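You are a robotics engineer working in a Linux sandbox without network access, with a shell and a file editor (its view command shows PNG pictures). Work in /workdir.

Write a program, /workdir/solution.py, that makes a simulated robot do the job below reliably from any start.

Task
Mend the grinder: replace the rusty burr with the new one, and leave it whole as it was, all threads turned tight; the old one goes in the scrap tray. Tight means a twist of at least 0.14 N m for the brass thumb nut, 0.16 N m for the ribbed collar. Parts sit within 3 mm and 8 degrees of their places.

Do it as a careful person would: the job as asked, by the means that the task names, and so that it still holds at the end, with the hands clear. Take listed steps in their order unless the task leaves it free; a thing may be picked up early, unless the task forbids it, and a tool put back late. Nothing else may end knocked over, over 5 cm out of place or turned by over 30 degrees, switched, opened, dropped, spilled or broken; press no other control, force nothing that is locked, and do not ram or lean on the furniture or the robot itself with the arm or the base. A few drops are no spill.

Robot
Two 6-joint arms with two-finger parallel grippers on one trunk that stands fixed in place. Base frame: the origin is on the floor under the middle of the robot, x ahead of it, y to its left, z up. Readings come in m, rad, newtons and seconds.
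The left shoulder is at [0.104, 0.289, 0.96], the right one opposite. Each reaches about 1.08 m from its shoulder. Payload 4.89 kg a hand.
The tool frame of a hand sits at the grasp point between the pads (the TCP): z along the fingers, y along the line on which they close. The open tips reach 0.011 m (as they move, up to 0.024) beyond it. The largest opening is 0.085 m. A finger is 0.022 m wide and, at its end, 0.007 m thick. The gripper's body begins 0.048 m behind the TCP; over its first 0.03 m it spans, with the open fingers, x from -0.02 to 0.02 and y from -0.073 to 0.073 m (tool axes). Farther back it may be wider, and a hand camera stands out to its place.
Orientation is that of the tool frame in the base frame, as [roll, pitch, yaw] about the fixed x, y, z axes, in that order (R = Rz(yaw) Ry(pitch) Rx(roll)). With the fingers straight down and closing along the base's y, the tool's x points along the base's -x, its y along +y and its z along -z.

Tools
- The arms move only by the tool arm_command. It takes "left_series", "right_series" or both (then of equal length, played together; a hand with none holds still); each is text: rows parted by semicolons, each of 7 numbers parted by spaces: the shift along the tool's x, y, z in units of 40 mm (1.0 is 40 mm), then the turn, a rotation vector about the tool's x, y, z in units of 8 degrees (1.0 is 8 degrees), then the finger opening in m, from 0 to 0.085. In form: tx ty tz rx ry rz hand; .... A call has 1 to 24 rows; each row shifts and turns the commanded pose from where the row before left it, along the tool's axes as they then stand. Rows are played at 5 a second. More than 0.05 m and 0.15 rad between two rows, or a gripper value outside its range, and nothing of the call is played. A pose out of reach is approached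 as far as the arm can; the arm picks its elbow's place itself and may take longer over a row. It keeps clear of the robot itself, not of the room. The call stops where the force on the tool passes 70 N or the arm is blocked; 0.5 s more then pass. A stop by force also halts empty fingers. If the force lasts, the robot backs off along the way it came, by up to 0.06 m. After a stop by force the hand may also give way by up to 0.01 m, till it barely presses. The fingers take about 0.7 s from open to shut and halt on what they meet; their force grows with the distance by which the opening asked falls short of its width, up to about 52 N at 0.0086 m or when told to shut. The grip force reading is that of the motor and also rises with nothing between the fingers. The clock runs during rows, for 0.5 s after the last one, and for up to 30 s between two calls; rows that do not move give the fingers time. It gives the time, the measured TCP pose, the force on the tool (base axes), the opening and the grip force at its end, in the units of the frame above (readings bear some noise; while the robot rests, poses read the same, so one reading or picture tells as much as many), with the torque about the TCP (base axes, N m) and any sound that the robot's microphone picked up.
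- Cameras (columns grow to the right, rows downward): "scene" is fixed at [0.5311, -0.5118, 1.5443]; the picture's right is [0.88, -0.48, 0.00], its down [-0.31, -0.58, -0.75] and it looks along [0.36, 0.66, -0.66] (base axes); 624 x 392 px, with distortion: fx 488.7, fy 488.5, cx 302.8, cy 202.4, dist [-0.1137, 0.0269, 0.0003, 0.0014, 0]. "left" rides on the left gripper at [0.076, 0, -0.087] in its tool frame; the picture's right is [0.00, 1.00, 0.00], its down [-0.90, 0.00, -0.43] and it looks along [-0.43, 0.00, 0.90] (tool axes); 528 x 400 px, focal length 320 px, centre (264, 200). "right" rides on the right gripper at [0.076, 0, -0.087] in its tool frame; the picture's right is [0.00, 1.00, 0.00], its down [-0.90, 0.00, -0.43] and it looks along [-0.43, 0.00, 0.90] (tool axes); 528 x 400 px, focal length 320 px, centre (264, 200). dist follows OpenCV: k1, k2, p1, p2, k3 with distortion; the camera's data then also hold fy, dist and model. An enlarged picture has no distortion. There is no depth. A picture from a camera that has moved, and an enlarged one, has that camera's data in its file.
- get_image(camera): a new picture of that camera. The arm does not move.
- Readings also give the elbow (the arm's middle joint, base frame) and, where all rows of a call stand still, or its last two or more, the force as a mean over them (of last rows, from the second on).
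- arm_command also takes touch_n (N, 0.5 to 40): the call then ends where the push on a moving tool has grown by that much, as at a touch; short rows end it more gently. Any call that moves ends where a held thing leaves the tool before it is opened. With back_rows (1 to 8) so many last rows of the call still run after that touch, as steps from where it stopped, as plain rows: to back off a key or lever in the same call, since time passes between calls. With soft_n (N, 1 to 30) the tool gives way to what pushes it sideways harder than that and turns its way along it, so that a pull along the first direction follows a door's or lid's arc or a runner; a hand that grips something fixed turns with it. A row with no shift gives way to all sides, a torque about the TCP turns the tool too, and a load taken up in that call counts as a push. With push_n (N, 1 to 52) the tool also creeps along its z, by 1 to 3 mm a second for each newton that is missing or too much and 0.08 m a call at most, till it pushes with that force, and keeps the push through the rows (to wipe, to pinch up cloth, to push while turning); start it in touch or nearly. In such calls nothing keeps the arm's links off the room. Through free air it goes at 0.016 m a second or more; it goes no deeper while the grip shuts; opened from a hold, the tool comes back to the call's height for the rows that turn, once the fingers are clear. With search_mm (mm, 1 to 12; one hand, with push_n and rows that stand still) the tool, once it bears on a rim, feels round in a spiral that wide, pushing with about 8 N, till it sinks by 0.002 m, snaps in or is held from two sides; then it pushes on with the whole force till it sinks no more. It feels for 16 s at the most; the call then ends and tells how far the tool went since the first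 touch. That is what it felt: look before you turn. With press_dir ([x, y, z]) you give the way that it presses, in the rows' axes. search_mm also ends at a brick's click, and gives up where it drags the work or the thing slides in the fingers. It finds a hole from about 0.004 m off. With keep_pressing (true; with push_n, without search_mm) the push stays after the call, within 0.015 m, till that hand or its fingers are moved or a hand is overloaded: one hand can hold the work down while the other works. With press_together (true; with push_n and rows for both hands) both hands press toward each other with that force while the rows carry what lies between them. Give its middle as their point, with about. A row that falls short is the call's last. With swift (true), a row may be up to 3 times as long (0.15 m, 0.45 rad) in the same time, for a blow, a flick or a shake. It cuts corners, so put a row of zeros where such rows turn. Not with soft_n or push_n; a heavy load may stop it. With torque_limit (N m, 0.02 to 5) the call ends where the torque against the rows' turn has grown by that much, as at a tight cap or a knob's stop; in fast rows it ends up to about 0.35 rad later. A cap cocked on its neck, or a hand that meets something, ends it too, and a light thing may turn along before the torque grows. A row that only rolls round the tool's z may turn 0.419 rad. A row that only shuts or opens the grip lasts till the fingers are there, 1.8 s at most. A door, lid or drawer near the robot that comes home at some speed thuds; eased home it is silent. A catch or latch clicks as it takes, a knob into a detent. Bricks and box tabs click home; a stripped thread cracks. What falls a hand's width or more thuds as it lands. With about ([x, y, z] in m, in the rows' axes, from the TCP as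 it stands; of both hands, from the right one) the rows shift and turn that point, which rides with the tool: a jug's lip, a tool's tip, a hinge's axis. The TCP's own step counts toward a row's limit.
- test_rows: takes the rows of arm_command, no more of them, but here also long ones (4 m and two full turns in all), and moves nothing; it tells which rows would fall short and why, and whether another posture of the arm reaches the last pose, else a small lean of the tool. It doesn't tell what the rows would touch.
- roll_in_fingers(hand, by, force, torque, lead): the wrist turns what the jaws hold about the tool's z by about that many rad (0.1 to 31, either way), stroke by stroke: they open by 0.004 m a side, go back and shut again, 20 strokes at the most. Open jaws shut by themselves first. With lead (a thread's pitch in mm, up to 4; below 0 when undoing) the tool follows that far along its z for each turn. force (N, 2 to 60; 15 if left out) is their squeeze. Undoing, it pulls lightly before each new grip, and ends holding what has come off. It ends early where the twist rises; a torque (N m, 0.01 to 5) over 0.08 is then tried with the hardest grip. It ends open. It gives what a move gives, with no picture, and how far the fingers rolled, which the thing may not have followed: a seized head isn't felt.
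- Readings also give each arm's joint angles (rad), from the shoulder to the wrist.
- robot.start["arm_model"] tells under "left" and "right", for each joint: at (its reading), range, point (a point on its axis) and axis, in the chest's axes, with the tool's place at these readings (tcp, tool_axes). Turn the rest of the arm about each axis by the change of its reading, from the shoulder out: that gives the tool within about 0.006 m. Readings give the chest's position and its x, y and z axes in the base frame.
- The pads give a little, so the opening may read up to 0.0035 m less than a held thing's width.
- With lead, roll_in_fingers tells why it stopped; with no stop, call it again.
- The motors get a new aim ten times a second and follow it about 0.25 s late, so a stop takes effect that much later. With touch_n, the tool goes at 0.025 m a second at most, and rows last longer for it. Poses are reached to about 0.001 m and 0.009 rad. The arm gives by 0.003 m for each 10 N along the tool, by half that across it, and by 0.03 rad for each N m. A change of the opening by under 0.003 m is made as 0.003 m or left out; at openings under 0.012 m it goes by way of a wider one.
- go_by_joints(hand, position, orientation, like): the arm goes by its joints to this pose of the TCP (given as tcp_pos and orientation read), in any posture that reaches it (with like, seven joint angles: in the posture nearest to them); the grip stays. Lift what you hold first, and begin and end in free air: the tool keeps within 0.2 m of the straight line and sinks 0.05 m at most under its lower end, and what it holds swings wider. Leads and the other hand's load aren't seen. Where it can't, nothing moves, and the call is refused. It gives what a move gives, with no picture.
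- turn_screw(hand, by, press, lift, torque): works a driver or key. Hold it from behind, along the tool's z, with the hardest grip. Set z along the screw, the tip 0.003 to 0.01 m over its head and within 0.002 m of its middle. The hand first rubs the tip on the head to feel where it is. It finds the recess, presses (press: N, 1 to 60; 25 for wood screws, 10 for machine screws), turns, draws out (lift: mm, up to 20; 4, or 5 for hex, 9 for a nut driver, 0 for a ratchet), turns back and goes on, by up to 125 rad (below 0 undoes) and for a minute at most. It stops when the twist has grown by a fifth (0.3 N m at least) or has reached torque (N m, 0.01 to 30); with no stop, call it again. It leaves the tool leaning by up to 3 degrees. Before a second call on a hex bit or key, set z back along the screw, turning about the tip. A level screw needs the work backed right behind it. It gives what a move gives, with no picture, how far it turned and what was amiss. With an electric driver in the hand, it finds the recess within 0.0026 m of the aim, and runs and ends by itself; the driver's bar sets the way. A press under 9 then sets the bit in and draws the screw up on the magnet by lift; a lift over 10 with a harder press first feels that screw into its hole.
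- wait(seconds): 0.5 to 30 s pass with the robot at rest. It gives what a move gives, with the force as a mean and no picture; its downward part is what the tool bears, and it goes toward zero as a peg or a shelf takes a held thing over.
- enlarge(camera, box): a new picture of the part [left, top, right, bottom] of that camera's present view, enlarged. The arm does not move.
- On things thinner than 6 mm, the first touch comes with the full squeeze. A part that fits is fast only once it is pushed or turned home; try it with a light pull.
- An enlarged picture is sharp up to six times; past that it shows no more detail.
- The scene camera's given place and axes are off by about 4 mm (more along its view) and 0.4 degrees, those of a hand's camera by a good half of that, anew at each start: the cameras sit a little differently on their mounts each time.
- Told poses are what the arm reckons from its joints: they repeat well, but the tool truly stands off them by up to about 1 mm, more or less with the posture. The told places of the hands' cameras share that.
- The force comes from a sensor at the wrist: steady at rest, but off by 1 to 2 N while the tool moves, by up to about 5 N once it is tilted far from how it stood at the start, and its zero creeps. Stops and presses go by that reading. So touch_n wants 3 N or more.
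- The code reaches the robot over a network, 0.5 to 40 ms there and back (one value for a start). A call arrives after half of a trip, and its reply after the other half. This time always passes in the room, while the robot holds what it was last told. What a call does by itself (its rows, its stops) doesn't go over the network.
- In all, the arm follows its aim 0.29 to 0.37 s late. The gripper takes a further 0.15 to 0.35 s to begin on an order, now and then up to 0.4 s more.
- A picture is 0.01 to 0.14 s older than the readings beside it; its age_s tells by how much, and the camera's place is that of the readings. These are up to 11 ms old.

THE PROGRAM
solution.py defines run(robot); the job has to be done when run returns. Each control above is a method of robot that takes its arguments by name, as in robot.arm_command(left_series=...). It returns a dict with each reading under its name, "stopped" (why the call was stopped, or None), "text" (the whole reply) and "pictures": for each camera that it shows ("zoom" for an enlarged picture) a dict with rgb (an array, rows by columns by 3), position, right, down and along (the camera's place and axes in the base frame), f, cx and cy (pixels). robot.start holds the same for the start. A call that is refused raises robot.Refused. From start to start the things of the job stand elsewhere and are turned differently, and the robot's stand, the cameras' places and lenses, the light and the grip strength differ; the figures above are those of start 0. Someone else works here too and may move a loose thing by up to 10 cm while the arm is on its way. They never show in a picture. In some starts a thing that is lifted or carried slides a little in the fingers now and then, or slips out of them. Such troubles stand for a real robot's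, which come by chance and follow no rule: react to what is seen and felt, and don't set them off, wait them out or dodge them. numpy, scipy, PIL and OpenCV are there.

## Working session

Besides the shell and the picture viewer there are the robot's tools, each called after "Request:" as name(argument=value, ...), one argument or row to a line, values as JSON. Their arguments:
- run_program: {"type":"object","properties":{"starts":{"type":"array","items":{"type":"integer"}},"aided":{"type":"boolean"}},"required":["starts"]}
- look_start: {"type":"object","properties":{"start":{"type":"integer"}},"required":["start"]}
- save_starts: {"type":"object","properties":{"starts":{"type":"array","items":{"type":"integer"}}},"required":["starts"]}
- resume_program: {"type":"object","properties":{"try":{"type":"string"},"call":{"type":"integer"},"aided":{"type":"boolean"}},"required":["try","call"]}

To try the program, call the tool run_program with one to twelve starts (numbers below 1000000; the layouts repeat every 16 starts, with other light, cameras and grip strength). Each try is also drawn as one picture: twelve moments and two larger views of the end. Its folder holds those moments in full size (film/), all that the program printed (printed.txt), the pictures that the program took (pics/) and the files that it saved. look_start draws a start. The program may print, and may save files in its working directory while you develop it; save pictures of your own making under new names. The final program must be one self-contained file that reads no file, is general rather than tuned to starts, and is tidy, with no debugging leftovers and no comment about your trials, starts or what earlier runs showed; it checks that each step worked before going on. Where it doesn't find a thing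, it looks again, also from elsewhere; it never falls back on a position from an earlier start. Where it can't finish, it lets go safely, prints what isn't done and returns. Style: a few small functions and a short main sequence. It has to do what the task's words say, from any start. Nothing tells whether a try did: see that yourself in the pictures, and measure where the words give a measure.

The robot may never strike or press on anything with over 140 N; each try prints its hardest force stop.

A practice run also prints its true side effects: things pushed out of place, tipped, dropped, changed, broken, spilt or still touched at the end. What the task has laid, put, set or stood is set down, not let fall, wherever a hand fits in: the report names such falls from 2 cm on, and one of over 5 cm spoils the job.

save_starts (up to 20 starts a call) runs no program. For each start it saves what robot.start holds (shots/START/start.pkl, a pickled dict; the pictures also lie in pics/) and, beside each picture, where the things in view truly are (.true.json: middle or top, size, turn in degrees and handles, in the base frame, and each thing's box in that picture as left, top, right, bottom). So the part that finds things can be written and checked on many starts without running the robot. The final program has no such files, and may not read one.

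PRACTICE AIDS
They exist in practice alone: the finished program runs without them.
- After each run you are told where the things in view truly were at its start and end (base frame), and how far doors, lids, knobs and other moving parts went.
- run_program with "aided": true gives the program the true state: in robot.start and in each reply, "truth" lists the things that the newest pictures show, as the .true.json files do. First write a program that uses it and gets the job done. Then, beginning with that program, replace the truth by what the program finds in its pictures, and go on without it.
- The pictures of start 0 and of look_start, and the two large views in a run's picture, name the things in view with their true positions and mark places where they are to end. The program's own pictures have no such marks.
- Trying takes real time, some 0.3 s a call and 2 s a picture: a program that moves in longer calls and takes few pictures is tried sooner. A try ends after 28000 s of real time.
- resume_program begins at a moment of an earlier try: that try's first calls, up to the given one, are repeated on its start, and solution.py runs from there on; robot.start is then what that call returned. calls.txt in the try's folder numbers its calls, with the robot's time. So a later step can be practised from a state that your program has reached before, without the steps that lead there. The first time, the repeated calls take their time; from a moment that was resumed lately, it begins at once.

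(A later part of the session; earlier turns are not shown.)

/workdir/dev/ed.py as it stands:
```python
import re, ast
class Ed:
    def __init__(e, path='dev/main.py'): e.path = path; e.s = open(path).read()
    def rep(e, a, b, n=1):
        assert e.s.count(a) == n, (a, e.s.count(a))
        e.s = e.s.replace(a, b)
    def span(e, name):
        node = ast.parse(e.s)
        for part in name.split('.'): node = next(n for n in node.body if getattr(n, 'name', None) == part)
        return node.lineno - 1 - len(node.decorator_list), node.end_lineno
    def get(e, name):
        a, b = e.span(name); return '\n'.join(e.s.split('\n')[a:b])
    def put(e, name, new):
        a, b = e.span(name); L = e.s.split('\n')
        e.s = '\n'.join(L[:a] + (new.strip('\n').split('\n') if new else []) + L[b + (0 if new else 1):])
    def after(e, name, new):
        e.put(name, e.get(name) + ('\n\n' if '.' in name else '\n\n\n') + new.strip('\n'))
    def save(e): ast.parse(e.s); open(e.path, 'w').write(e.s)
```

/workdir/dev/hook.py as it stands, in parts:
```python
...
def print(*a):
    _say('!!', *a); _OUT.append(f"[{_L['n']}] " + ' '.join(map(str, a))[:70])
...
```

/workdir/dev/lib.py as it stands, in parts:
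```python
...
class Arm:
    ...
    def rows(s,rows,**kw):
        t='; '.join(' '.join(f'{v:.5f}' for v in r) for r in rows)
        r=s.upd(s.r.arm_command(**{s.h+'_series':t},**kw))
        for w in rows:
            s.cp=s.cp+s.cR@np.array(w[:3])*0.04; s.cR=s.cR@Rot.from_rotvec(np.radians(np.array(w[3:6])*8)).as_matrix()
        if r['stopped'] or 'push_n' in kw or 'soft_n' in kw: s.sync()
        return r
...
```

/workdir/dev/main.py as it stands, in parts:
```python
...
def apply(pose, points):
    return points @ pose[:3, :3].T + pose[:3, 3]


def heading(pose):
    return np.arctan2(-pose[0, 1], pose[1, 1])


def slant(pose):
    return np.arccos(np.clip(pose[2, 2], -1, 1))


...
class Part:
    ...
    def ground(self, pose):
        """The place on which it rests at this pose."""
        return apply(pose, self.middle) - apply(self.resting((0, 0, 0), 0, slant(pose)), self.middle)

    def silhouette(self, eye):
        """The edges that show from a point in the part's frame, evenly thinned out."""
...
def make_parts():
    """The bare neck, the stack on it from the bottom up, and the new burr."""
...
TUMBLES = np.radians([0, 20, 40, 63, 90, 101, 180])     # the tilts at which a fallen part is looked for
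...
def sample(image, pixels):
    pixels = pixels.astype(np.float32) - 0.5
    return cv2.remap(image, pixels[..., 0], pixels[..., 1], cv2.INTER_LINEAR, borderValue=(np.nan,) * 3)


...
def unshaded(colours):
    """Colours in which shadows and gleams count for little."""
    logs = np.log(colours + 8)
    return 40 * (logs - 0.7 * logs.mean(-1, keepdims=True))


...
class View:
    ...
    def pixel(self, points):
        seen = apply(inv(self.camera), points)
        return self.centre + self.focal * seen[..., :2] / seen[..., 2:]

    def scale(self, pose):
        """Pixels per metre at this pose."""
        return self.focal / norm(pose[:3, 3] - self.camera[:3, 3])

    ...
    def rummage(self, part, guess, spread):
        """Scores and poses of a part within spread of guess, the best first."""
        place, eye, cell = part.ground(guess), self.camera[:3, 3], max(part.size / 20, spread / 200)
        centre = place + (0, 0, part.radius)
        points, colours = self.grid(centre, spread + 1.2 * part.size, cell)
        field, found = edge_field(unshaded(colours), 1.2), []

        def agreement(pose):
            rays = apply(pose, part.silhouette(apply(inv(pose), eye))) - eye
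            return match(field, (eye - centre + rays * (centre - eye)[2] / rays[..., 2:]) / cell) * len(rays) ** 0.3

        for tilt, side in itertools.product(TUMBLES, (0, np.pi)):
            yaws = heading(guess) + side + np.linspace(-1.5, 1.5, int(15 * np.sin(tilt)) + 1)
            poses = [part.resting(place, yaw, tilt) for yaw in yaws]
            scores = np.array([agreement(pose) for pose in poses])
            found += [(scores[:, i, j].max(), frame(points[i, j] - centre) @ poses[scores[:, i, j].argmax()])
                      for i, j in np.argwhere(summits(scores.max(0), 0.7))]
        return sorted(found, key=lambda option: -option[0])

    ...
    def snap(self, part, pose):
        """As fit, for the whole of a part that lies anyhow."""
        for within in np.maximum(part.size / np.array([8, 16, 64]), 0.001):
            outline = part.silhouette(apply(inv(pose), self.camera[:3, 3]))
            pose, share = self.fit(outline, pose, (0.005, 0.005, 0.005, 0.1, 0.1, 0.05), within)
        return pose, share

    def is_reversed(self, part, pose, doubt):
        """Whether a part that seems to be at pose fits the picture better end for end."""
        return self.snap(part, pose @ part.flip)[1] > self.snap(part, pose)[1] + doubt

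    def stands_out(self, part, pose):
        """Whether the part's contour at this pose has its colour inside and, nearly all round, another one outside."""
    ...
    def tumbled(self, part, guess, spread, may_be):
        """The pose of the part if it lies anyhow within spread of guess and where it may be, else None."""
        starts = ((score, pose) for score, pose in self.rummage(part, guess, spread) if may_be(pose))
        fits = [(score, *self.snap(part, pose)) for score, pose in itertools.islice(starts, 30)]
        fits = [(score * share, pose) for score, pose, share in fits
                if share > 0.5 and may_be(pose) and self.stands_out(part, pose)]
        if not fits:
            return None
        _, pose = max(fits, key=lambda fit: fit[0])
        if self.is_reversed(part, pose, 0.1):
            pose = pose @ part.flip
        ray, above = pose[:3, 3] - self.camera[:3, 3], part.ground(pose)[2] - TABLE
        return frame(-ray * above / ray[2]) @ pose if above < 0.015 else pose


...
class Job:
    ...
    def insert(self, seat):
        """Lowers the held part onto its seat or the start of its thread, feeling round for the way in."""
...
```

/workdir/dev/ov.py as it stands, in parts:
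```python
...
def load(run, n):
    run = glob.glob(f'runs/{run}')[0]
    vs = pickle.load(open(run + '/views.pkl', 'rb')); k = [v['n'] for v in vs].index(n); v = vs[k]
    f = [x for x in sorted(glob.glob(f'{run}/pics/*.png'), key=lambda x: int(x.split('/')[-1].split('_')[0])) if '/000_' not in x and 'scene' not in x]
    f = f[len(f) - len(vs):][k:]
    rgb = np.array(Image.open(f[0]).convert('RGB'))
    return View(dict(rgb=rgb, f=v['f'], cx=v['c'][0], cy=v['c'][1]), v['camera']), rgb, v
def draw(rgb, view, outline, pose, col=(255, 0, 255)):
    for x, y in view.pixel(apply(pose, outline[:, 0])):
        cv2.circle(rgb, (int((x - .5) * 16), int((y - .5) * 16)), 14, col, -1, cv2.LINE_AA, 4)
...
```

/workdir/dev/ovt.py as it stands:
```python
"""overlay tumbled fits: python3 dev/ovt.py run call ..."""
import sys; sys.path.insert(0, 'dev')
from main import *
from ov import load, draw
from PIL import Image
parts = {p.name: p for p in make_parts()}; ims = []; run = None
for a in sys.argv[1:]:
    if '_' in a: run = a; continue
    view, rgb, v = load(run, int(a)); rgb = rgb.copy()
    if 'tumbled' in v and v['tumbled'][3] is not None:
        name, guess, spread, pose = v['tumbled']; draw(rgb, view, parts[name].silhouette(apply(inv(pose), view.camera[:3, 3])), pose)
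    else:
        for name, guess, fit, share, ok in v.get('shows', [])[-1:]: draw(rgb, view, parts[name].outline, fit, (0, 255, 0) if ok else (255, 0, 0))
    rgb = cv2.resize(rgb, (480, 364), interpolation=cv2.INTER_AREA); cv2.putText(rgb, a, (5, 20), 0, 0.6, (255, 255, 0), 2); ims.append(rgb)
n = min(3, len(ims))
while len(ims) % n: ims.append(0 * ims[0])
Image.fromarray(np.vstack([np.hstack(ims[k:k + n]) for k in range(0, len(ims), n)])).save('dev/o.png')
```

```bash
cd /workdir; grep -E "tumbled" runs/039_start1/log.txt | head -24 | cut -c1-120;  python3 dev/ovt.py 039_start1 225 228 230 328 398 453
```

```text
[217 593s]     tumbled 0.1 new burr [ 714.43 -129.82  751.38] tilt 100 axis -176 share 0.57
[220 598s]     not tumbled new burr [ 699.72 -130.91  748.65]
[222 600s]     not tumbled new burr [ 699.72 -130.91  748.65]
[225 605s]     tumbled 0.1 new burr [822.48 114.69 751.63] tilt 102 axis -7 share 0.71
[228 610s]     not tumbled new burr [837.07 112.98 748.62]
[230 612s]     not tumbled new burr [837.07 112.98 748.62]
[258 653s]     tumbled 0.1 new burr [821.28 115.15 751.65] tilt 102 axis -7 share 0.64
[261 659s]     not tumbled new burr [835.86 113.35 748.62]
[263 661s]     not tumbled new burr [835.86 113.35 748.62]
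[270 676s]     tumbled 0.1 new burr [ 794.85 -144.79  760.  ] tilt 34 axis -156 share 0.52
[273 681s]     not tumbled new burr [ 787.14 -148.29  772.39]
[276 684s]     not tumbled new burr [ 787.14 -148.29  772.39]
[280 688s]     tumbled 0.1 new burr [821.22 114.51 751.69] tilt 102 axis -7 share 0.68
[283 695s]     not tumbled new burr [835.79 112.73 748.61]
[285 697s]     not tumbled new burr [835.79 112.73 748.61]
[323 757s]     tumbled 0.1 new burr [824.33 113.47 751.5 ] tilt 101 axis -8 share 0.65
[326 763s]     not tumbled new burr [838.9  111.34 748.64]
[328 765s]     tumbled 0.015 new burr [822.16 112.72 751.57] tilt 101 axis -7 share 0.72
[398 859s]     tumbled 0.1 new burr [759.5  107.59 751.51] tilt 99 axis 173 share 0.51
[400 863s]     not tumbled new burr [744.8  109.5  749.21]
[402 866s]     not tumbled new burr [744.8  109.5  749.21]
[421 910s]     tumbled 0.1 new burr [1073.04  -33.19  759.47] tilt 57 axis -1 share 0.52
[423 914s]     not tumbled new burr [1085.64  -33.39  767.6 ]
[425 916s]     not tumbled new burr [1085.64  -33.39  767.6 ]
```

View /workdir/dev/o.png

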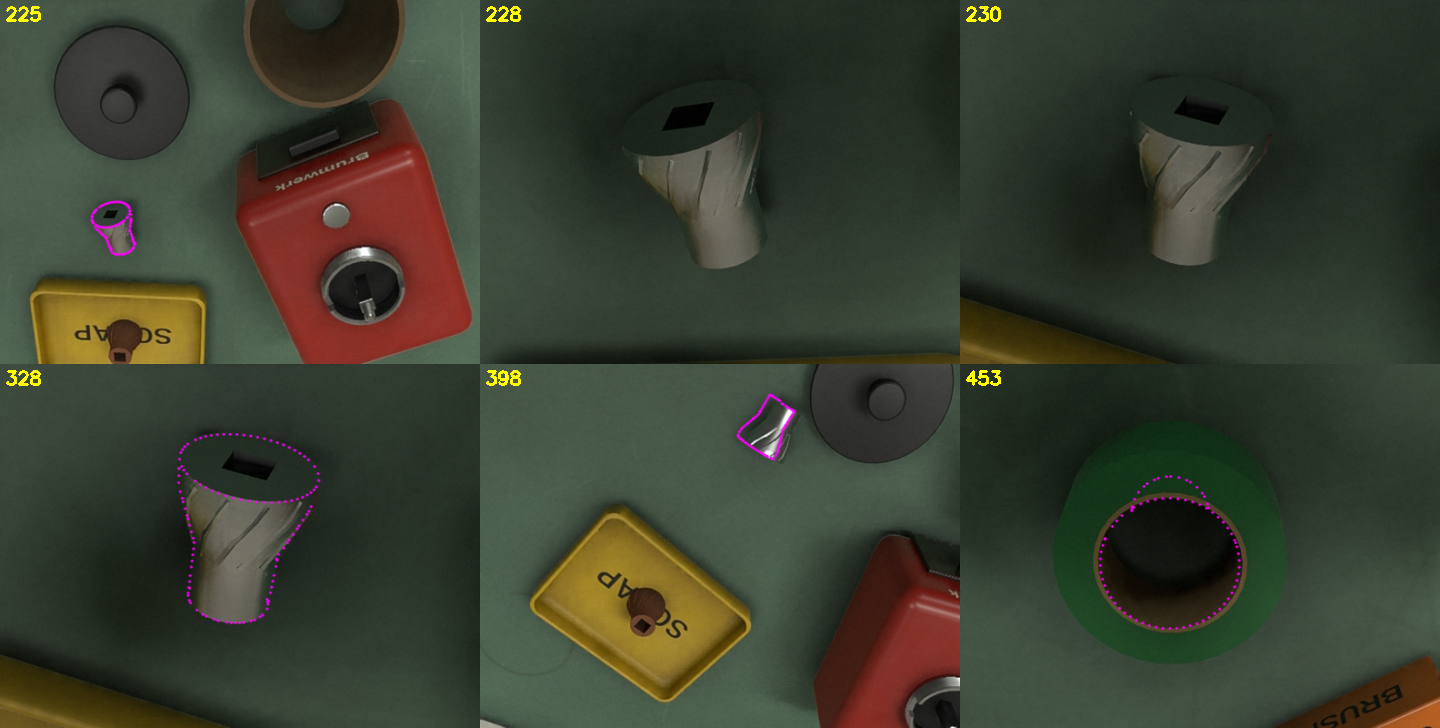

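```bash
cd /workdir; cat > dev/t23.py <<'EOF'
"""tumbled on every recorded view in which the true part lies within the searched patch; and false positives elsewhere"""
import sys, glob, pickle; sys.path.insert(0, 'dev')
from main import *
from ov import load
from multiprocessing import Pool
np.set_printoptions(precision=1, suppress=True)
N = {'thumb nut': 'brass thumb nut', 'collar': 'ribbed collar', 'hopper': 'bean hopper', 'lid': 'hopper lid'}
parts = {p.name: p for p in make_parts()}
def one(a):
    run, v, t, there = a
    name, guess, spread, old = v['tumbled']; part = parts[name]
    view, rgb, _ = load(run, v['n'])
    others = [np.array(o['centre']) for o in v['truth'] if o['name'] in [N.get(k, k) for k in parts] and o is not t]
    level = part.ground(guess)[2]
    pose = view.tumbled(part, guess, spread, lambda p: abs(part.ground(p)[2] - level) < 0.014 and all(norm((apply(p, part.middle) - o)[:2]) > 0.015 for o in others))
    ok = pose is not None and t is not None and norm((apply(pose, part.middle) - t['centre'])[:2]) < 0.004 + part.radius / 8 and min(abs(np.degrees(slant(pose)) - t['tilt']), abs(180 - np.degrees(slant(pose)) - t['tilt']) + 8) < 12
    kind = 'hit' if ok else 'MISS' if pose is None and there else 'none' if pose is None else 'WRONG' if there else 'FALSE'
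    return kind, run, v['n'], name, spread, t and t['tilt'], pose is not None and ('%.0f share %.2f' % (np.degrees(slant(pose)), view.snap(part, pose)[1]), apply(pose, part.middle) * 1e3)
jobs = []
for run in sorted(sum((glob.glob(f'runs/{r}') for r in sys.argv[2:]), [])):
    seen = set(); last = {}
    for v in pickle.load(open(run + '/views.pkl', 'rb')):
        last.update({t['name']: t for t in v['truth'] or []})
        if 'tumbled' not in v: continue
        name, guess, spread, _ = v['tumbled']; part = parts[name]
        t = next((t for t in v['truth'] if t['name'] == N.get(name, name)), None) or last.get(N.get(name, name))
        there = t is not None and abs((apply(guess, part.middle) - t['centre'])[:2]).max() < spread and abs(t['centre'][2] - apply(guess, part.middle)[2]) < 0.03
        key = (name, spread, tuple(np.round(guess[:2, 3] / 0.01)), tuple(np.round(v['camera'][:3, 3] / 0.02)), round(heading(v['tool']), 1))
        if key in seen: continue
        seen.add(key)
        if there or sys.argv[1] == 'all' or sys.argv[1] == 'old' and v['tumbled'][3] is not None: jobs.append((run[5:], v, t, there))
with Pool(2) as p: res = p.map(one, jobs, 2)
for r in res:
    if r[0] not in ('hit', 'none'): print(*r)
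print({k: sum(r[0] == k for r in res) for k in ('hit', 'MISS', 'WRONG', 'FALSE', 'none')})
EOF
export OMP_NUM_THREADS=1 OPENBLAS_NUM_THREADS=1; time python3 dev/t23.py old '033_*' '036_*' '037_*' '038_*' '039_*'
```

```text
FALSE 033_start0 90 collar 0.1 0 ('88 share 0.59', array([973.7, 194.7, 769.4]))
MISS 033_start2 189 new burr 0.1 101 False
FALSE 033_start2 209 new burr 0.1 101 ('93 share 0.58', array([ 904.7, -161.8,  752.8]))
FALSE 033_start5 409 hopper 0.015 63 ('93 share 0.53', array([786.2, -96.7, 783.6]))
MISS 033_start7 267 new burr 0.1 101 False
FALSE 036_start49 119 thumb nut 0.015 90 ('180 share 0.89', array([873.7, 502.4, 747. ]))
MISS 036_start49 224 collar 0.1 180 False
FALSE 039_start0 371 lid 0.1 0 ('88 share 0.79', array([623.9, 378.3, 783. ]))
FALSE 039_start0 379 lid 0.1 0 ('91 share 0.80', array([1104.9,  378.3,  783. ]))
FALSE 039_start0 426 lid 0.1 0 ('105 share 0.80', array([769.2, 363.3, 782.5]))
FALSE 039_start0 431 lid 0.015 0 ('80 share 0.71', array([776.3, 367.2, 783. ]))
FALSE 039_start0 464 lid 0.1 0 ('90 share 0.83', array([805.5, 377.1, 782.9]))
FALSE 039_start0 471 lid 0.1 0 ('91 share 0.85', array([652.9, 377.5, 782.9]))
FALSE 039_start0 479 lid 0.1 0 ('90 share 0.92', array([927.4, 376.5, 782.9]))
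FALSE 039_start0 520 lid 0.1 0 ('73 share 0.88', array([868.6, 361.5, 782.2]))
FALSE 039_start0 528 lid 0.1 0 ('108 share 0.87', array([690.8, 362.4, 782.1]))
FALSE 039_start0 533 lid 0.015 0 ('79 share 0.66', array([711.8, 367. , 782.9]))
FALSE 039_start0 546 lid 0.015 0 ('91 share 0.60', array([724.3, 376. , 783. ]))
FALSE 039_start0 581 lid 0.1 0 ('89 share 0.85', array([780.3, 377.3, 783. ]))
FALSE 039_start0 595 lid 0.1 0 ('90 share 0.82', array([875.5, 376.8, 782.9]))
FALSE 039_start0 650 lid 0.1 0 ('69 share 0.52', array([822.9,  26.4, 781.7]))
FALSE 039_start0 658 lid 0.1 0 ('90 share 0.90', array([810.8, 376.9, 782.9]))
FALSE 039_start0 667 lid 0.1 0 ('89 share 0.90', array([704.6, 377.2, 782.9]))
FALSE 039_start0 677 lid 0.1 0 ('90 share 0.80', array([1161.7,  377. ,  782.9]))
FALSE 039_start0 708 lid 0.1 0 ('108 share 0.87', array([912.1, 362.7, 782.2]))
FALSE 039_start0 711 lid 0.015 0 ('86 share 0.64', array([930. , 373.4, 783.1]))
FALSE 039_start0 742 lid 0.1 0 ('90 share 0.85', array([825.2, 376.6, 782.9]))
FALSE 039_start0 758 lid 0.1 0 ('98 share 0.62', array([908.4, 260.4, 783.1]))
FALSE 039_start0 768 lid 0.1 0 ('90 share 0.87', array([788.1, 376.8, 782.9]))
FALSE 039_start0 776 lid 0.1 0 ('90 share 0.82', array([1181.6,  376.6,  782.9]))
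FALSE 039_start0 815 lid 0.1 0 ('109 share 0.81', array([1202.9,  360.7,  781.9]))
FALSE 039_start0 858 lid 0.1 0 ('72 share 0.83', array([803.5, 390.7, 782.1]))
FALSE 039_start0 863 lid 0.015 0 ('86 share 0.75', array([827.7, 372. , 783.1]))
FALSE 039_start0 897 lid 0.1 0 ('90 share 0.86', array([775.3, 376.1, 782.9]))
FALSE 039_start0 904 lid 0.1 0 ('90 share 0.81', array([654.9, 376.9, 782.9]))
FALSE 039_start0 914 lid 0.1 0 ('90 share 0.92', array([938. , 376.5, 782.9]))
FALSE 039_start0 936 lid 0.1 0 ('69 share 0.69', array([609.4, 307.3, 781.6]))
FALSE 039_start0 967 lid 0.1 0 ('108 share 0.75', array([621.2, 362. , 782.1]))
FALSE 039_start0 1017 lid 0.1 0 ('72 share 0.82', array([1090.8,  390. ,  782. ]))
FALSE 039_start0 1063 lid 0.1 0 ('101 share 0.82', array([1103.1,  368.7,  782.9]))
FALSE 039_start0 1066 lid 0.015 0 ('92 share 0.57', array([1048.5,  374.2,  783. ]))
FALSE 039_start0 1098 lid 0.1 0 ('90 share 0.85', array([987. , 376.1, 782.9]))
FALSE 039_start0 1106 lid 0.1 0 ('90 share 0.87', array([782.1, 376. , 782.9]))
FALSE 039_start0 1138 lid 0.1 0 ('71 share 0.78', array([1120.9,  361.8,  781.9]))
FALSE 039_start0 1179 lid 0.1 0 ('72 share 0.83', array([1146.3,  391. ,  782.2]))
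FALSE 039_start0 1224 lid 0.1 0 ('101 share 0.82', array([1125.7,  368.5,  782.9]))
MISS 039_start1 211 new burr 0.1 101 False
FALSE 039_start1 217 new burr 0.1 101 ('100 share 0.57', array([ 714.4, -129.8,  751.4]))
MISS 039_start1 228 new burr 0.015 101 False
MISS 039_start1 230 new burr 0.015 101 False
FALSE 039_start1 270 new burr 0.1 101 ('34 share 0.52', array([ 794.9, -144.8,  760. ]))
MISS 039_start1 315 new burr 0.1 101 False
MISS 039_start1 323 new burr 0.1 101 False
MISS 039_start1 326 new burr 0.015 101 False
MISS 039_start1 361 new burr 0.1 101 False
MISS 039_start1 400 new burr 0.015 101 False
MISS 039_start1 402 new burr 0.015 101 False
FALSE 039_start1 421 new burr 0.1 101 ('57 share 0.52', array([1073. ,  -33.2,  759.5]))
MISS 039_start1 444 new burr 0.1 101 False
FALSE 039_start1 450 new burr 0.1 101 ('175 share 0.57', array([ 799.3, -139.2,  755.7]))
FALSE 039_start1 453 new burr 0.015 101 ('176 share 0.64', array([ 793.6, -143.1,  755.6]))
FALSE 039_start1 465 new burr 0.015 101 ('176 share 0.67', array([ 794.3, -143. ,  755.6]))
FALSE 039_start1 488 new burr 0.015 101 ('180 share 0.63', array([ 794.4, -164. ,  755. ]))
FALSE 039_start1 523 new burr 0.015 101 ('180 share 0.64', array([ 793.6, -167.8,  755. ]))
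WRONG 039_start2 249 thumb nut 0.015 90 ('44 share 0.63', array([735.1, 398.3, 752.3]))
MISS 039_start2 269 thumb nut 0.015 90 False
FALSE 039_start3 802 hopper 0.1 63 ('90 share 0.51', array([604.6,  31.3, 910. ]))
FALSE 039_start3 1043 hopper 0.1 63 ('102 share 0.51', array([622.1,  19.8, 886.1]))
FALSE 039_start3 1275 hopper 0.1 63 ('90 share 0.52', array([605.6,  30.8, 908.4]))
WRONG 039_start5 98 collar 0.1 0 ('63 share 0.65', array([765.9, 164.3, 774. ]))
MISS 039_start5 222 new burr 0.015 101 False
MISS 039_start5 230 new burr 0.015 101 False
MISS 039_start5 246 new burr 0.015 101 False
MISS 039_start7 345 hopper 0.1 168 False
MISS 039_start7 382 hopper 0.1 168 False
MISS 039_start7 417 hopper 0.1 168 False
MISS 039_start7 454 hopper 0.1 168 False
FALSE 039_start7 501 hopper 0.015 168 ('97 share 0.54', array([794. , 253.9, 899.9]))
MISS 039_start7 530 hopper 0.1 168 False
MISS 039_start7 540 hopper 0.1 168 False
MISS 039_start7 567 hopper 0.1 168 False
MISS 039_start7 577 hopper 0.1 168 False
MISS 039_start7 602 hopper 0.1 168 False
MISS 039_start7 612 hopper 0.1 168 False
MISS 039_start7 639 hopper 0.1 168 False
MISS 039_start7 649 hopper 0.1 168 False
MISS 039_start7 729 hopper 0.1 168 False
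MISS 039_start7 962 hopper 0.1 168 False
MISS 039_start7 1275 hopper 0.1 168 False
{'hit': 31, 'MISS': 32, 'WRONG': 2, 'FALSE': 55, 'none': 44}
real	1m35.653s
user	3m7.385s
sys	0m0.537s
```

```bash
cd /workdir; export OMP_NUM_THREADS=1 OPENBLAS_NUM_THREADS=1; cat > dev/t24.py <<'EOF'
import sys, pickle; sys.path.insert(0, 'dev')
from main import *
from ov import load, draw
from PIL import Image
np.set_printoptions(precision=1, suppress=True)
parts = {p.name: p for p in make_parts()}; ims = []
N = {'thumb nut': 'brass thumb nut', 'collar': 'ribbed collar', 'hopper': 'bean hopper', 'lid': 'hopper lid'}
for a in sys.argv[1:]:
    if '_' in a: run = a; continue
    view, rgb, v = load(run, int(a)); name, guess, spread, _ = v['tumbled']; p = parts[name]; rgb = rgb.copy()
    t = next((t for t in v['truth'] if t['name'] == N.get(name, name)), None)
    found = view.rummage(p, guess, spread); rows = []
    for k, (s, pose) in enumerate(found[:60]):
        if t and norm((apply(pose, p.middle) - t['centre'])[:2]) < 0.008 + p.radius / 6:
            q, sh = view.snap(p, pose); rows.append((s * sh, k, s, sh, q))
    print(run, a, name, spread, t and t['tilt'], ' | '.join('#%d sc %.2f sh %.2f tilt %.0f so %d' % (k, s, sh, np.degrees(slant(q)), view.stands_out(p, q)) for _, k, s, sh, q in sorted(rows, key=lambda r: -r[0])[:3]))
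    if rows: q = max(rows, key=lambda r: r[0])[-1]; draw(rgb, view, p.silhouette(apply(inv(q), view.camera[:3, 3]))[::2], q)
    if t and spread > 0.05:
        x, y = view.pixel(np.array(t['centre'])).astype(int); h = int(2.2 * p.size * view.scale(guess)); pad = np.pad(rgb, ((400, 400), (400, 400), (0, 0))); rgb = pad[400 + y - h:400 + y + h, 400 + x - int(1.32 * h):400 + x + int(1.32 * h)]
    rgb = cv2.resize(rgb, (396, 300), interpolation=cv2.INTER_AREA); cv2.putText(rgb, a, (5, 20), 0, 0.6, (255, 255, 0), 2); ims.append(rgb)
n = min(4, len(ims))
while len(ims) % n: ims.append(0 * ims[0])
Image.fromarray(np.vstack([np.hstack(ims[k:k + n]) for k in range(0, len(ims), n)])).save('dev/o.png')
EOF
python3 dev/t24.py 039_start1 211 228 315 361 400 402 444 039_start5 222 230 039_start2 249 269 039_start7 345
```

```text
039_start1 211 new burr 0.1 101 #8 sc 1.68 sh 0.67 tilt 101 so 0 | #41 sc 1.33 sh 0.34 tilt 87 so 0 | #38 sc 1.33 sh 0.31 tilt 89 so 1
039_start1 228 new burr 0.015 101 #0 sc 1.73 sh 0.79 tilt 101 so 0 | #1 sc 1.72 sh 0.34 tilt 92 so 0 | #2 sc 1.64 sh 0.33 tilt 88 so 0
039_start1 315 new burr 0.1 101 #8 sc 1.71 sh 0.36 tilt 100 so 0 | #25 sc 1.39 sh 0.35 tilt 65 so 1 | #40 sc 1.31 sh 0.35 tilt 65 so 1
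039_start1 361 new burr 0.1 101 #30 sc 1.51 sh 0.38 tilt 64 so 1 | #24 sc 1.55 sh 0.33 tilt 99 so 1 | #43 sc 1.44 sh 0.28 tilt 82 so 1
039_start1 400 new burr 0.015 101 #5 sc 1.42 sh 0.65 tilt 105 so 0 | #0 sc 1.68 sh 0.33 tilt 104 so 1 | #4 sc 1.43 sh 0.37 tilt 1 so 0
039_start1 402 new burr 0.015 101 #9 sc 1.26 sh 0.46 tilt 83 so 1 | #3 sc 1.38 sh 0.38 tilt 2 so 1 | #2 sc 1.39 sh 0.32 tilt 1 so 1
039_start1 444 new burr 0.1 101 #3 sc 1.87 sh 0.41 tilt 97 so 1 | #39 sc 1.35 sh 0.26 tilt 86 so 1
039_start5 222 new burr 0.015 101 #0 sc 1.56 sh 0.72 tilt 102 so 0 | #6 sc 1.32 sh 0.37 tilt 91 so 0 | #2 sc 1.42 sh 0.32 tilt 102 so 0
039_start5 230 new burr 0.015 101 #0 sc 1.75 sh 0.69 tilt 102 so 0 | #3 sc 1.47 sh 0.44 tilt 91 so 1 | #23 sc 1.11 sh 0.44 tilt 39 so 1
039_start2 249 thumb nut 0.015 90 #0 sc 2.41 sh 0.79 tilt 90 so 0 | #2 sc 2.13 sh 0.68 tilt 94 so 0 | #1 sc 2.19 sh 0.64 tilt 94 so 0
039_start2 269 thumb nut 0.015 90 #0 sc 2.24 sh 0.58 tilt 95 so 0 | #1 sc 2.06 sh 0.58 tilt 89 so 0 | #2 sc 2.01 sh 0.59 tilt 95 so 0
039_start7 345 hopper 0.1 168 #0 sc 2.99 sh 0.26 tilt 44 so 1 | #2 sc 2.84 sh 0.23 tilt 66 so 1 | #19 sc 1.82 sh 0.30 tilt 175 so 1
```

View /workdir/dev/o.png

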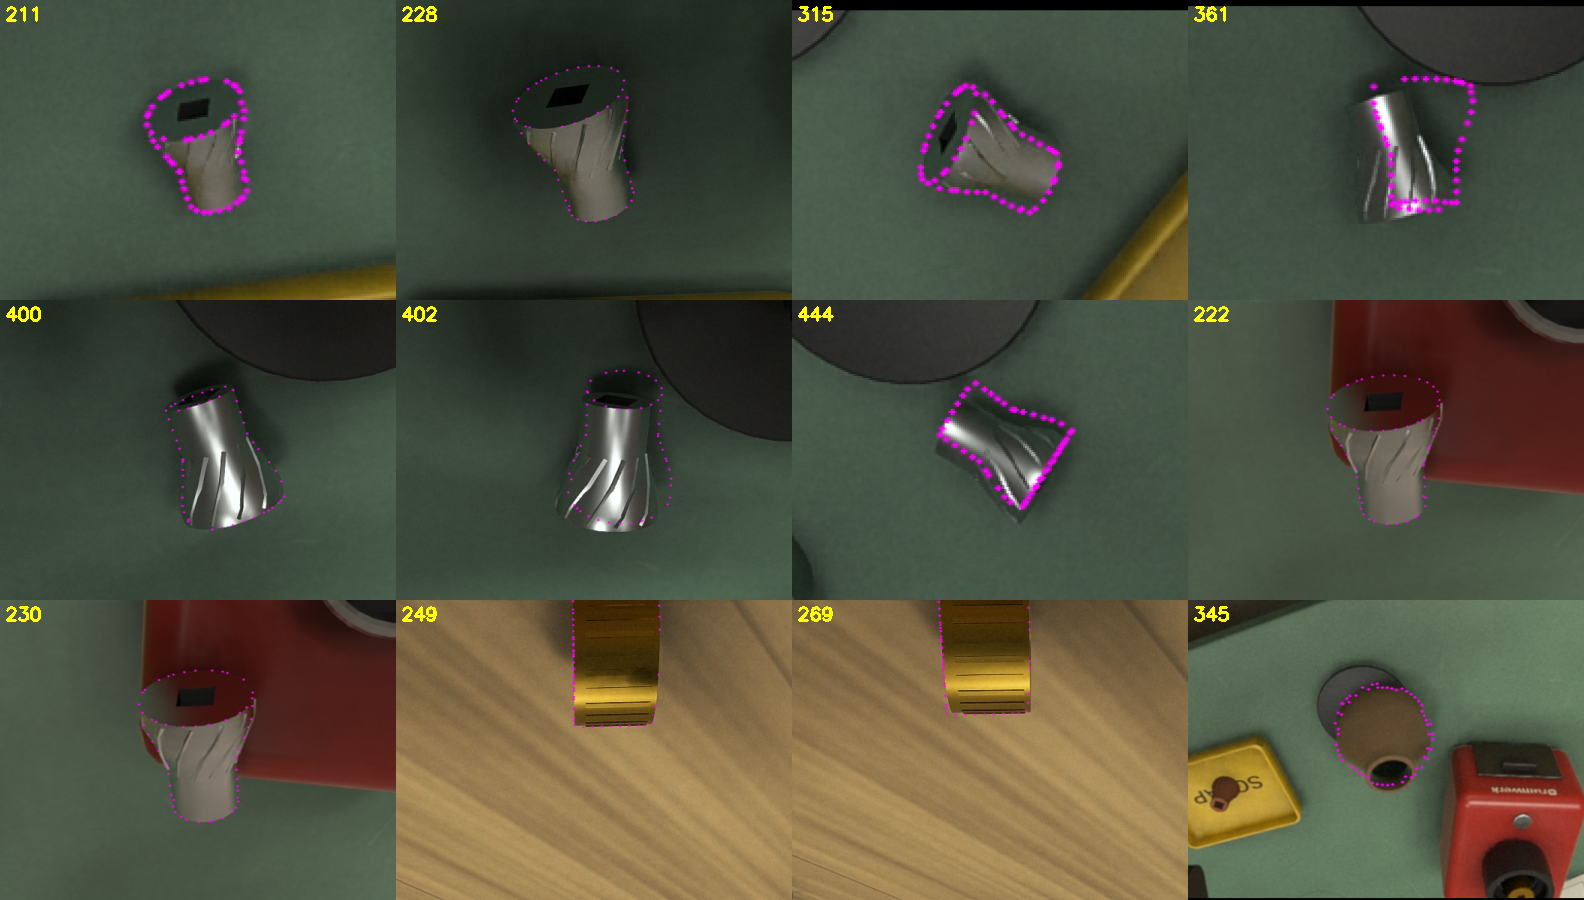

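```bash
cd /workdir; cat > /tmp/e.py <<'EOF'
import sys; sys.path.insert(0, 'dev')
from ed import Ed
e = Ed()
# tilts by part
e.rep("TUMBLES = np.radians([0, 20, 40, 63, 90, 101, 180])     # the tilts at which a fallen part is looked for\n", "")
e.rep("    brown: bool = False\n", "    tumbles: tuple = (0, 20, 40, 90, 160, 180)      # the slants at which it may come to lie, in degrees\n    brown: bool = False\n")
e.rep("ways=4, key=hole)", "ways=4, key=hole, tumbles=(0, 20, 40, 65, 85, 101))")
e.rep("aside=0.040, brown=True)", "aside=0.040, brown=True, tumbles=(0, 20, 40, 63, 160, 180))")
e.rep("0.1955, width=0.023, depth=-0.003)", "0.1955,\n               width=0.023, depth=-0.003, tumbles=(0, 12, 25, 40))")
e.rep("itertools.product(TUMBLES, (0, np.pi))", "itertools.product(np.radians(part.tumbles), (0, np.pi))")
e.put('View.stands_out', '''
    def contrast(self, part, pose):
        """The share of the part's contour at this pose that has its colour inside and another one outside."""
        middle, outline = self.pixel(apply(pose, part.middle)), part.silhouette(apply(inv(pose), self.camera[:3, 3]))
        rays = self.pixel(apply(pose, outline[:, 0])) - middle
        sectors = np.round(np.arctan2(*rays.T) * 12 / np.pi) % 24
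        rim = np.array([max(rays[sectors == sector], key=norm) for sector in np.unique(sectors)])
        inner, outer = sample(self.rgb, middle + np.multiply.outer((0.85, 1.15), rim))
        red, _, blue = np.median(np.nan_to_num(inner), axis=0)
        coloured = red > 1.4 * blue if part.brown else red < 2.2 * blue
        return coloured * np.mean(norm(unshaded(inner) - unshaded(outer), axis=1) > 3)
''')
e.rep("if share > 0.5 and may_be(pose) and self.stands_out(part, pose)]", "if share > 0.5 and may_be(pose) and share + 0.5 * self.contrast(part, pose) > 0.9]")
e.rep("        if self.is_reversed(part, pose, 0.1):", "        if slant(pose @ part.flip) < np.radians(part.tumbles[-1] + 10) and self.is_reversed(part, pose, 0.1):")
e.save()
EOF
python3 /tmp/e.py; export OMP_NUM_THREADS=1 OPENBLAS_NUM_THREADS=1; sed -i "s/view.snap(part, pose)\[1\]), apply/view.snap(part, pose)[1]) + ' c %.2f' % view.contrast(part, pose), apply/" dev/t23.py; sed -i 's/so %d/c %.2f/; s/view.stands_out(p, q)/view.contrast(p, q)/' dev/t24.py; time python3 dev/t23.py old '033_*' '036_*' '037_*' '038_*' '039_*' | grep -v "hopper 0.1 168"; python3 dev/t24.py 039_start1 211 228 400 039_start5 222 230 039_start2 249 269
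```

```text
FALSE 033_start0 90 collar 0.1 0 ('88 share 0.59 c 0.92', array([973.7, 194.7, 769.4]))
MISS 033_start2 189 new burr 0.1 101 False
FALSE 033_start2 209 new burr 0.1 101 ('93 share 0.58 c 0.62', array([ 931.8, -170.4,  752.7]))
MISS 033_start7 267 new burr 0.1 101 False
FALSE 036_start49 119 thumb nut 0.015 90 ('180 share 0.89 c 1.00', array([873.7, 502.4, 747. ]))
MISS 036_start49 224 collar 0.1 180 False
FALSE 036_start49 234 collar 0.1 180 ('90 share 0.56 c 0.71', array([551.2, 383.3, 768.7]))
FALSE 039_start1 217 new burr 0.1 101 ('100 share 0.57 c 0.83', array([ 714.4, -129.8,  751.4]))
FALSE 039_start1 270 new burr 0.1 101 ('34 share 0.52 c 1.00', array([ 794.9, -144.8,  760. ]))
MISS 039_start1 315 new burr 0.1 101 False
MISS 039_start1 323 new burr 0.1 101 False
MISS 039_start1 361 new burr 0.1 101 False
MISS 039_start1 402 new burr 0.015 101 False
MISS 039_start1 444 new burr 0.1 101 False
FALSE 039_start1 465 new burr 0.015 101 ('35 share 0.48 c 0.96', array([ 795.9, -143.2,  760. ]))
FALSE 039_start1 488 new burr 0.015 101 ('37 share 0.54 c 1.00', array([ 797.2, -165.8,  760.1]))
{'hit': 43, 'MISS': 22, 'WRONG': 0, 'FALSE': 8, 'none': 91}
039_start1 211 new burr 0.1 101 #5 sc 1.68 sh 0.67 tilt 101 c 0.75
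039_start1 228 new burr 0.015 101 #0 sc 1.73 sh 0.79 tilt 101 c 0.75 | #4 sc 1.42 sh 0.43 tilt 84 c 0.67 | #6 sc 1.31 sh 0.39 tilt 96 c 0.54
039_start1 400 new burr 0.015 101 #6 sc 1.42 sh 0.65 tilt 105 c 0.71 | #0 sc 1.68 sh 0.33 tilt 104 c 0.88 | #17 sc 1.22 sh 0.44 tilt 67 c 0.75
039_start5 222 new burr 0.015 101 #0 sc 1.56 sh 0.72 tilt 102 c 0.71 | #2 sc 1.42 sh 0.32 tilt 102 c 0.62 | #7 sc 1.32 sh 0.32 tilt 99 c 0.58
039_start5 230 new burr 0.015 101 #0 sc 1.75 sh 0.69 tilt 102 c 0.71 | #4 sc 1.41 sh 0.40 tilt 66 c 0.71 | #20 sc 1.11 sh 0.44 tilt 39 c 0.83
039_start2 249 thumb nut 0.015 90 #0 sc 2.41 sh 0.79 tilt 90 c 0.75 | #2 sc 2.13 sh 0.68 tilt 94 c 0.71 | #1 sc 2.19 sh 0.64 tilt 94 c 0.75
039_start2 269 thumb nut 0.015 90 #0 sc 2.06 sh 0.58 tilt 89 c 0.71 | #1 sc 2.01 sh 0.59 tilt 95 c 0.71 | #15 sc 1.08 sh 0.74 tilt 44 c 0.67
real	1m9.915s
user	2m16.926s
sys	0m0.430s
```

```bash
cd /workdir; export OMP_NUM_THREADS=1 OPENBLAS_NUM_THREADS=1; cp dev/main.py /tmp/base.py; try() { cp /tmp/base.py dev/main.py; sed -i "$1" dev/main.py; cmp -s /tmp/base.py dev/main.py && echo same; echo "== $1"; python3 dev/t23.py there '033_start2' '033_start7' '036_*' '037_*' '038_*' '039_start[125]' | awk '{if ($1 ~ /MISS|WRONG|FALSE/) printf "%s:%s:%s ", substr($1,1,1), substr($2,2,2) substr($2,10), $3; else print}'; }; try 's/zzz/zz/'; try 's/edge_field(unshaded(colours), 1.2)/edge_field(2 * unshaded(colours), 1.2)/'; try 's/edge_field(unshaded(colours), 1.2)/edge_field(2 * unshaded(colours), 0.9)/'; try 's/edge_field(unshaded(colours), 1.2)/edge_field(4 * unshaded(colours), 0.9)/';  try 's/islice(starts, 30)/islice(starts, 70)/'; try 's/int(15 \* np.sin(tilt))/int(25 * np.sin(tilt))/'; cp /tmp/base.py dev/main.py
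```

```text
same
== s/zzz/zz/
M:332:189 M:337:267 M:3649:224 M:391:315 M:391:323 M:391:361 M:391:402 M:391:444 {'hit': 42, 'MISS': 8, 'WRONG': 0, 'FALSE': 0, 'none': 0}
== s/edge_field(unshaded(colours), 1.2)/edge_field(2 * unshaded(colours), 1.2)/
M:332:189 M:3649:224 M:391:315 M:391:323 M:391:361 M:391:402 M:391:444 {'hit': 43, 'MISS': 7, 'WRONG': 0, 'FALSE': 0, 'none': 0}
== s/edge_field(unshaded(colours), 1.2)/edge_field(2 * unshaded(colours), 0.9)/
M:332:189 M:3649:224 W:391:315 M:391:361 M:391:402 M:391:444 {'hit': 44, 'MISS': 5, 'WRONG': 1, 'FALSE': 0, 'none': 0}
== s/edge_field(unshaded(colours), 1.2)/edge_field(4 * unshaded(colours), 0.9)/
W:332:189 M:3649:224 M:391:315 M:391:323 M:391:361 M:391:402 W:391:444 M:395:98 {'hit': 42, 'MISS': 6, 'WRONG': 2, 'FALSE': 0, 'none': 0}
== s/islice(starts, 30)/islice(starts, 70)/
M:332:189 M:3649:224 M:391:315 M:391:323 M:391:361 M:391:402 M:391:444 {'hit': 43, 'MISS': 7, 'WRONG': 0, 'FALSE': 0, 'none': 0}
== s/int(15 \* np.sin(tilt))/int(25 * np.sin(tilt))/
M:332:189 M:337:267 M:3649:224 M:391:315 M:391:361 M:391:398 M:391:400 M:391:402 M:391:444 {'hit': 41, 'MISS': 9, 'WRONG': 0, 'FALSE': 0, 'none': 0}
```

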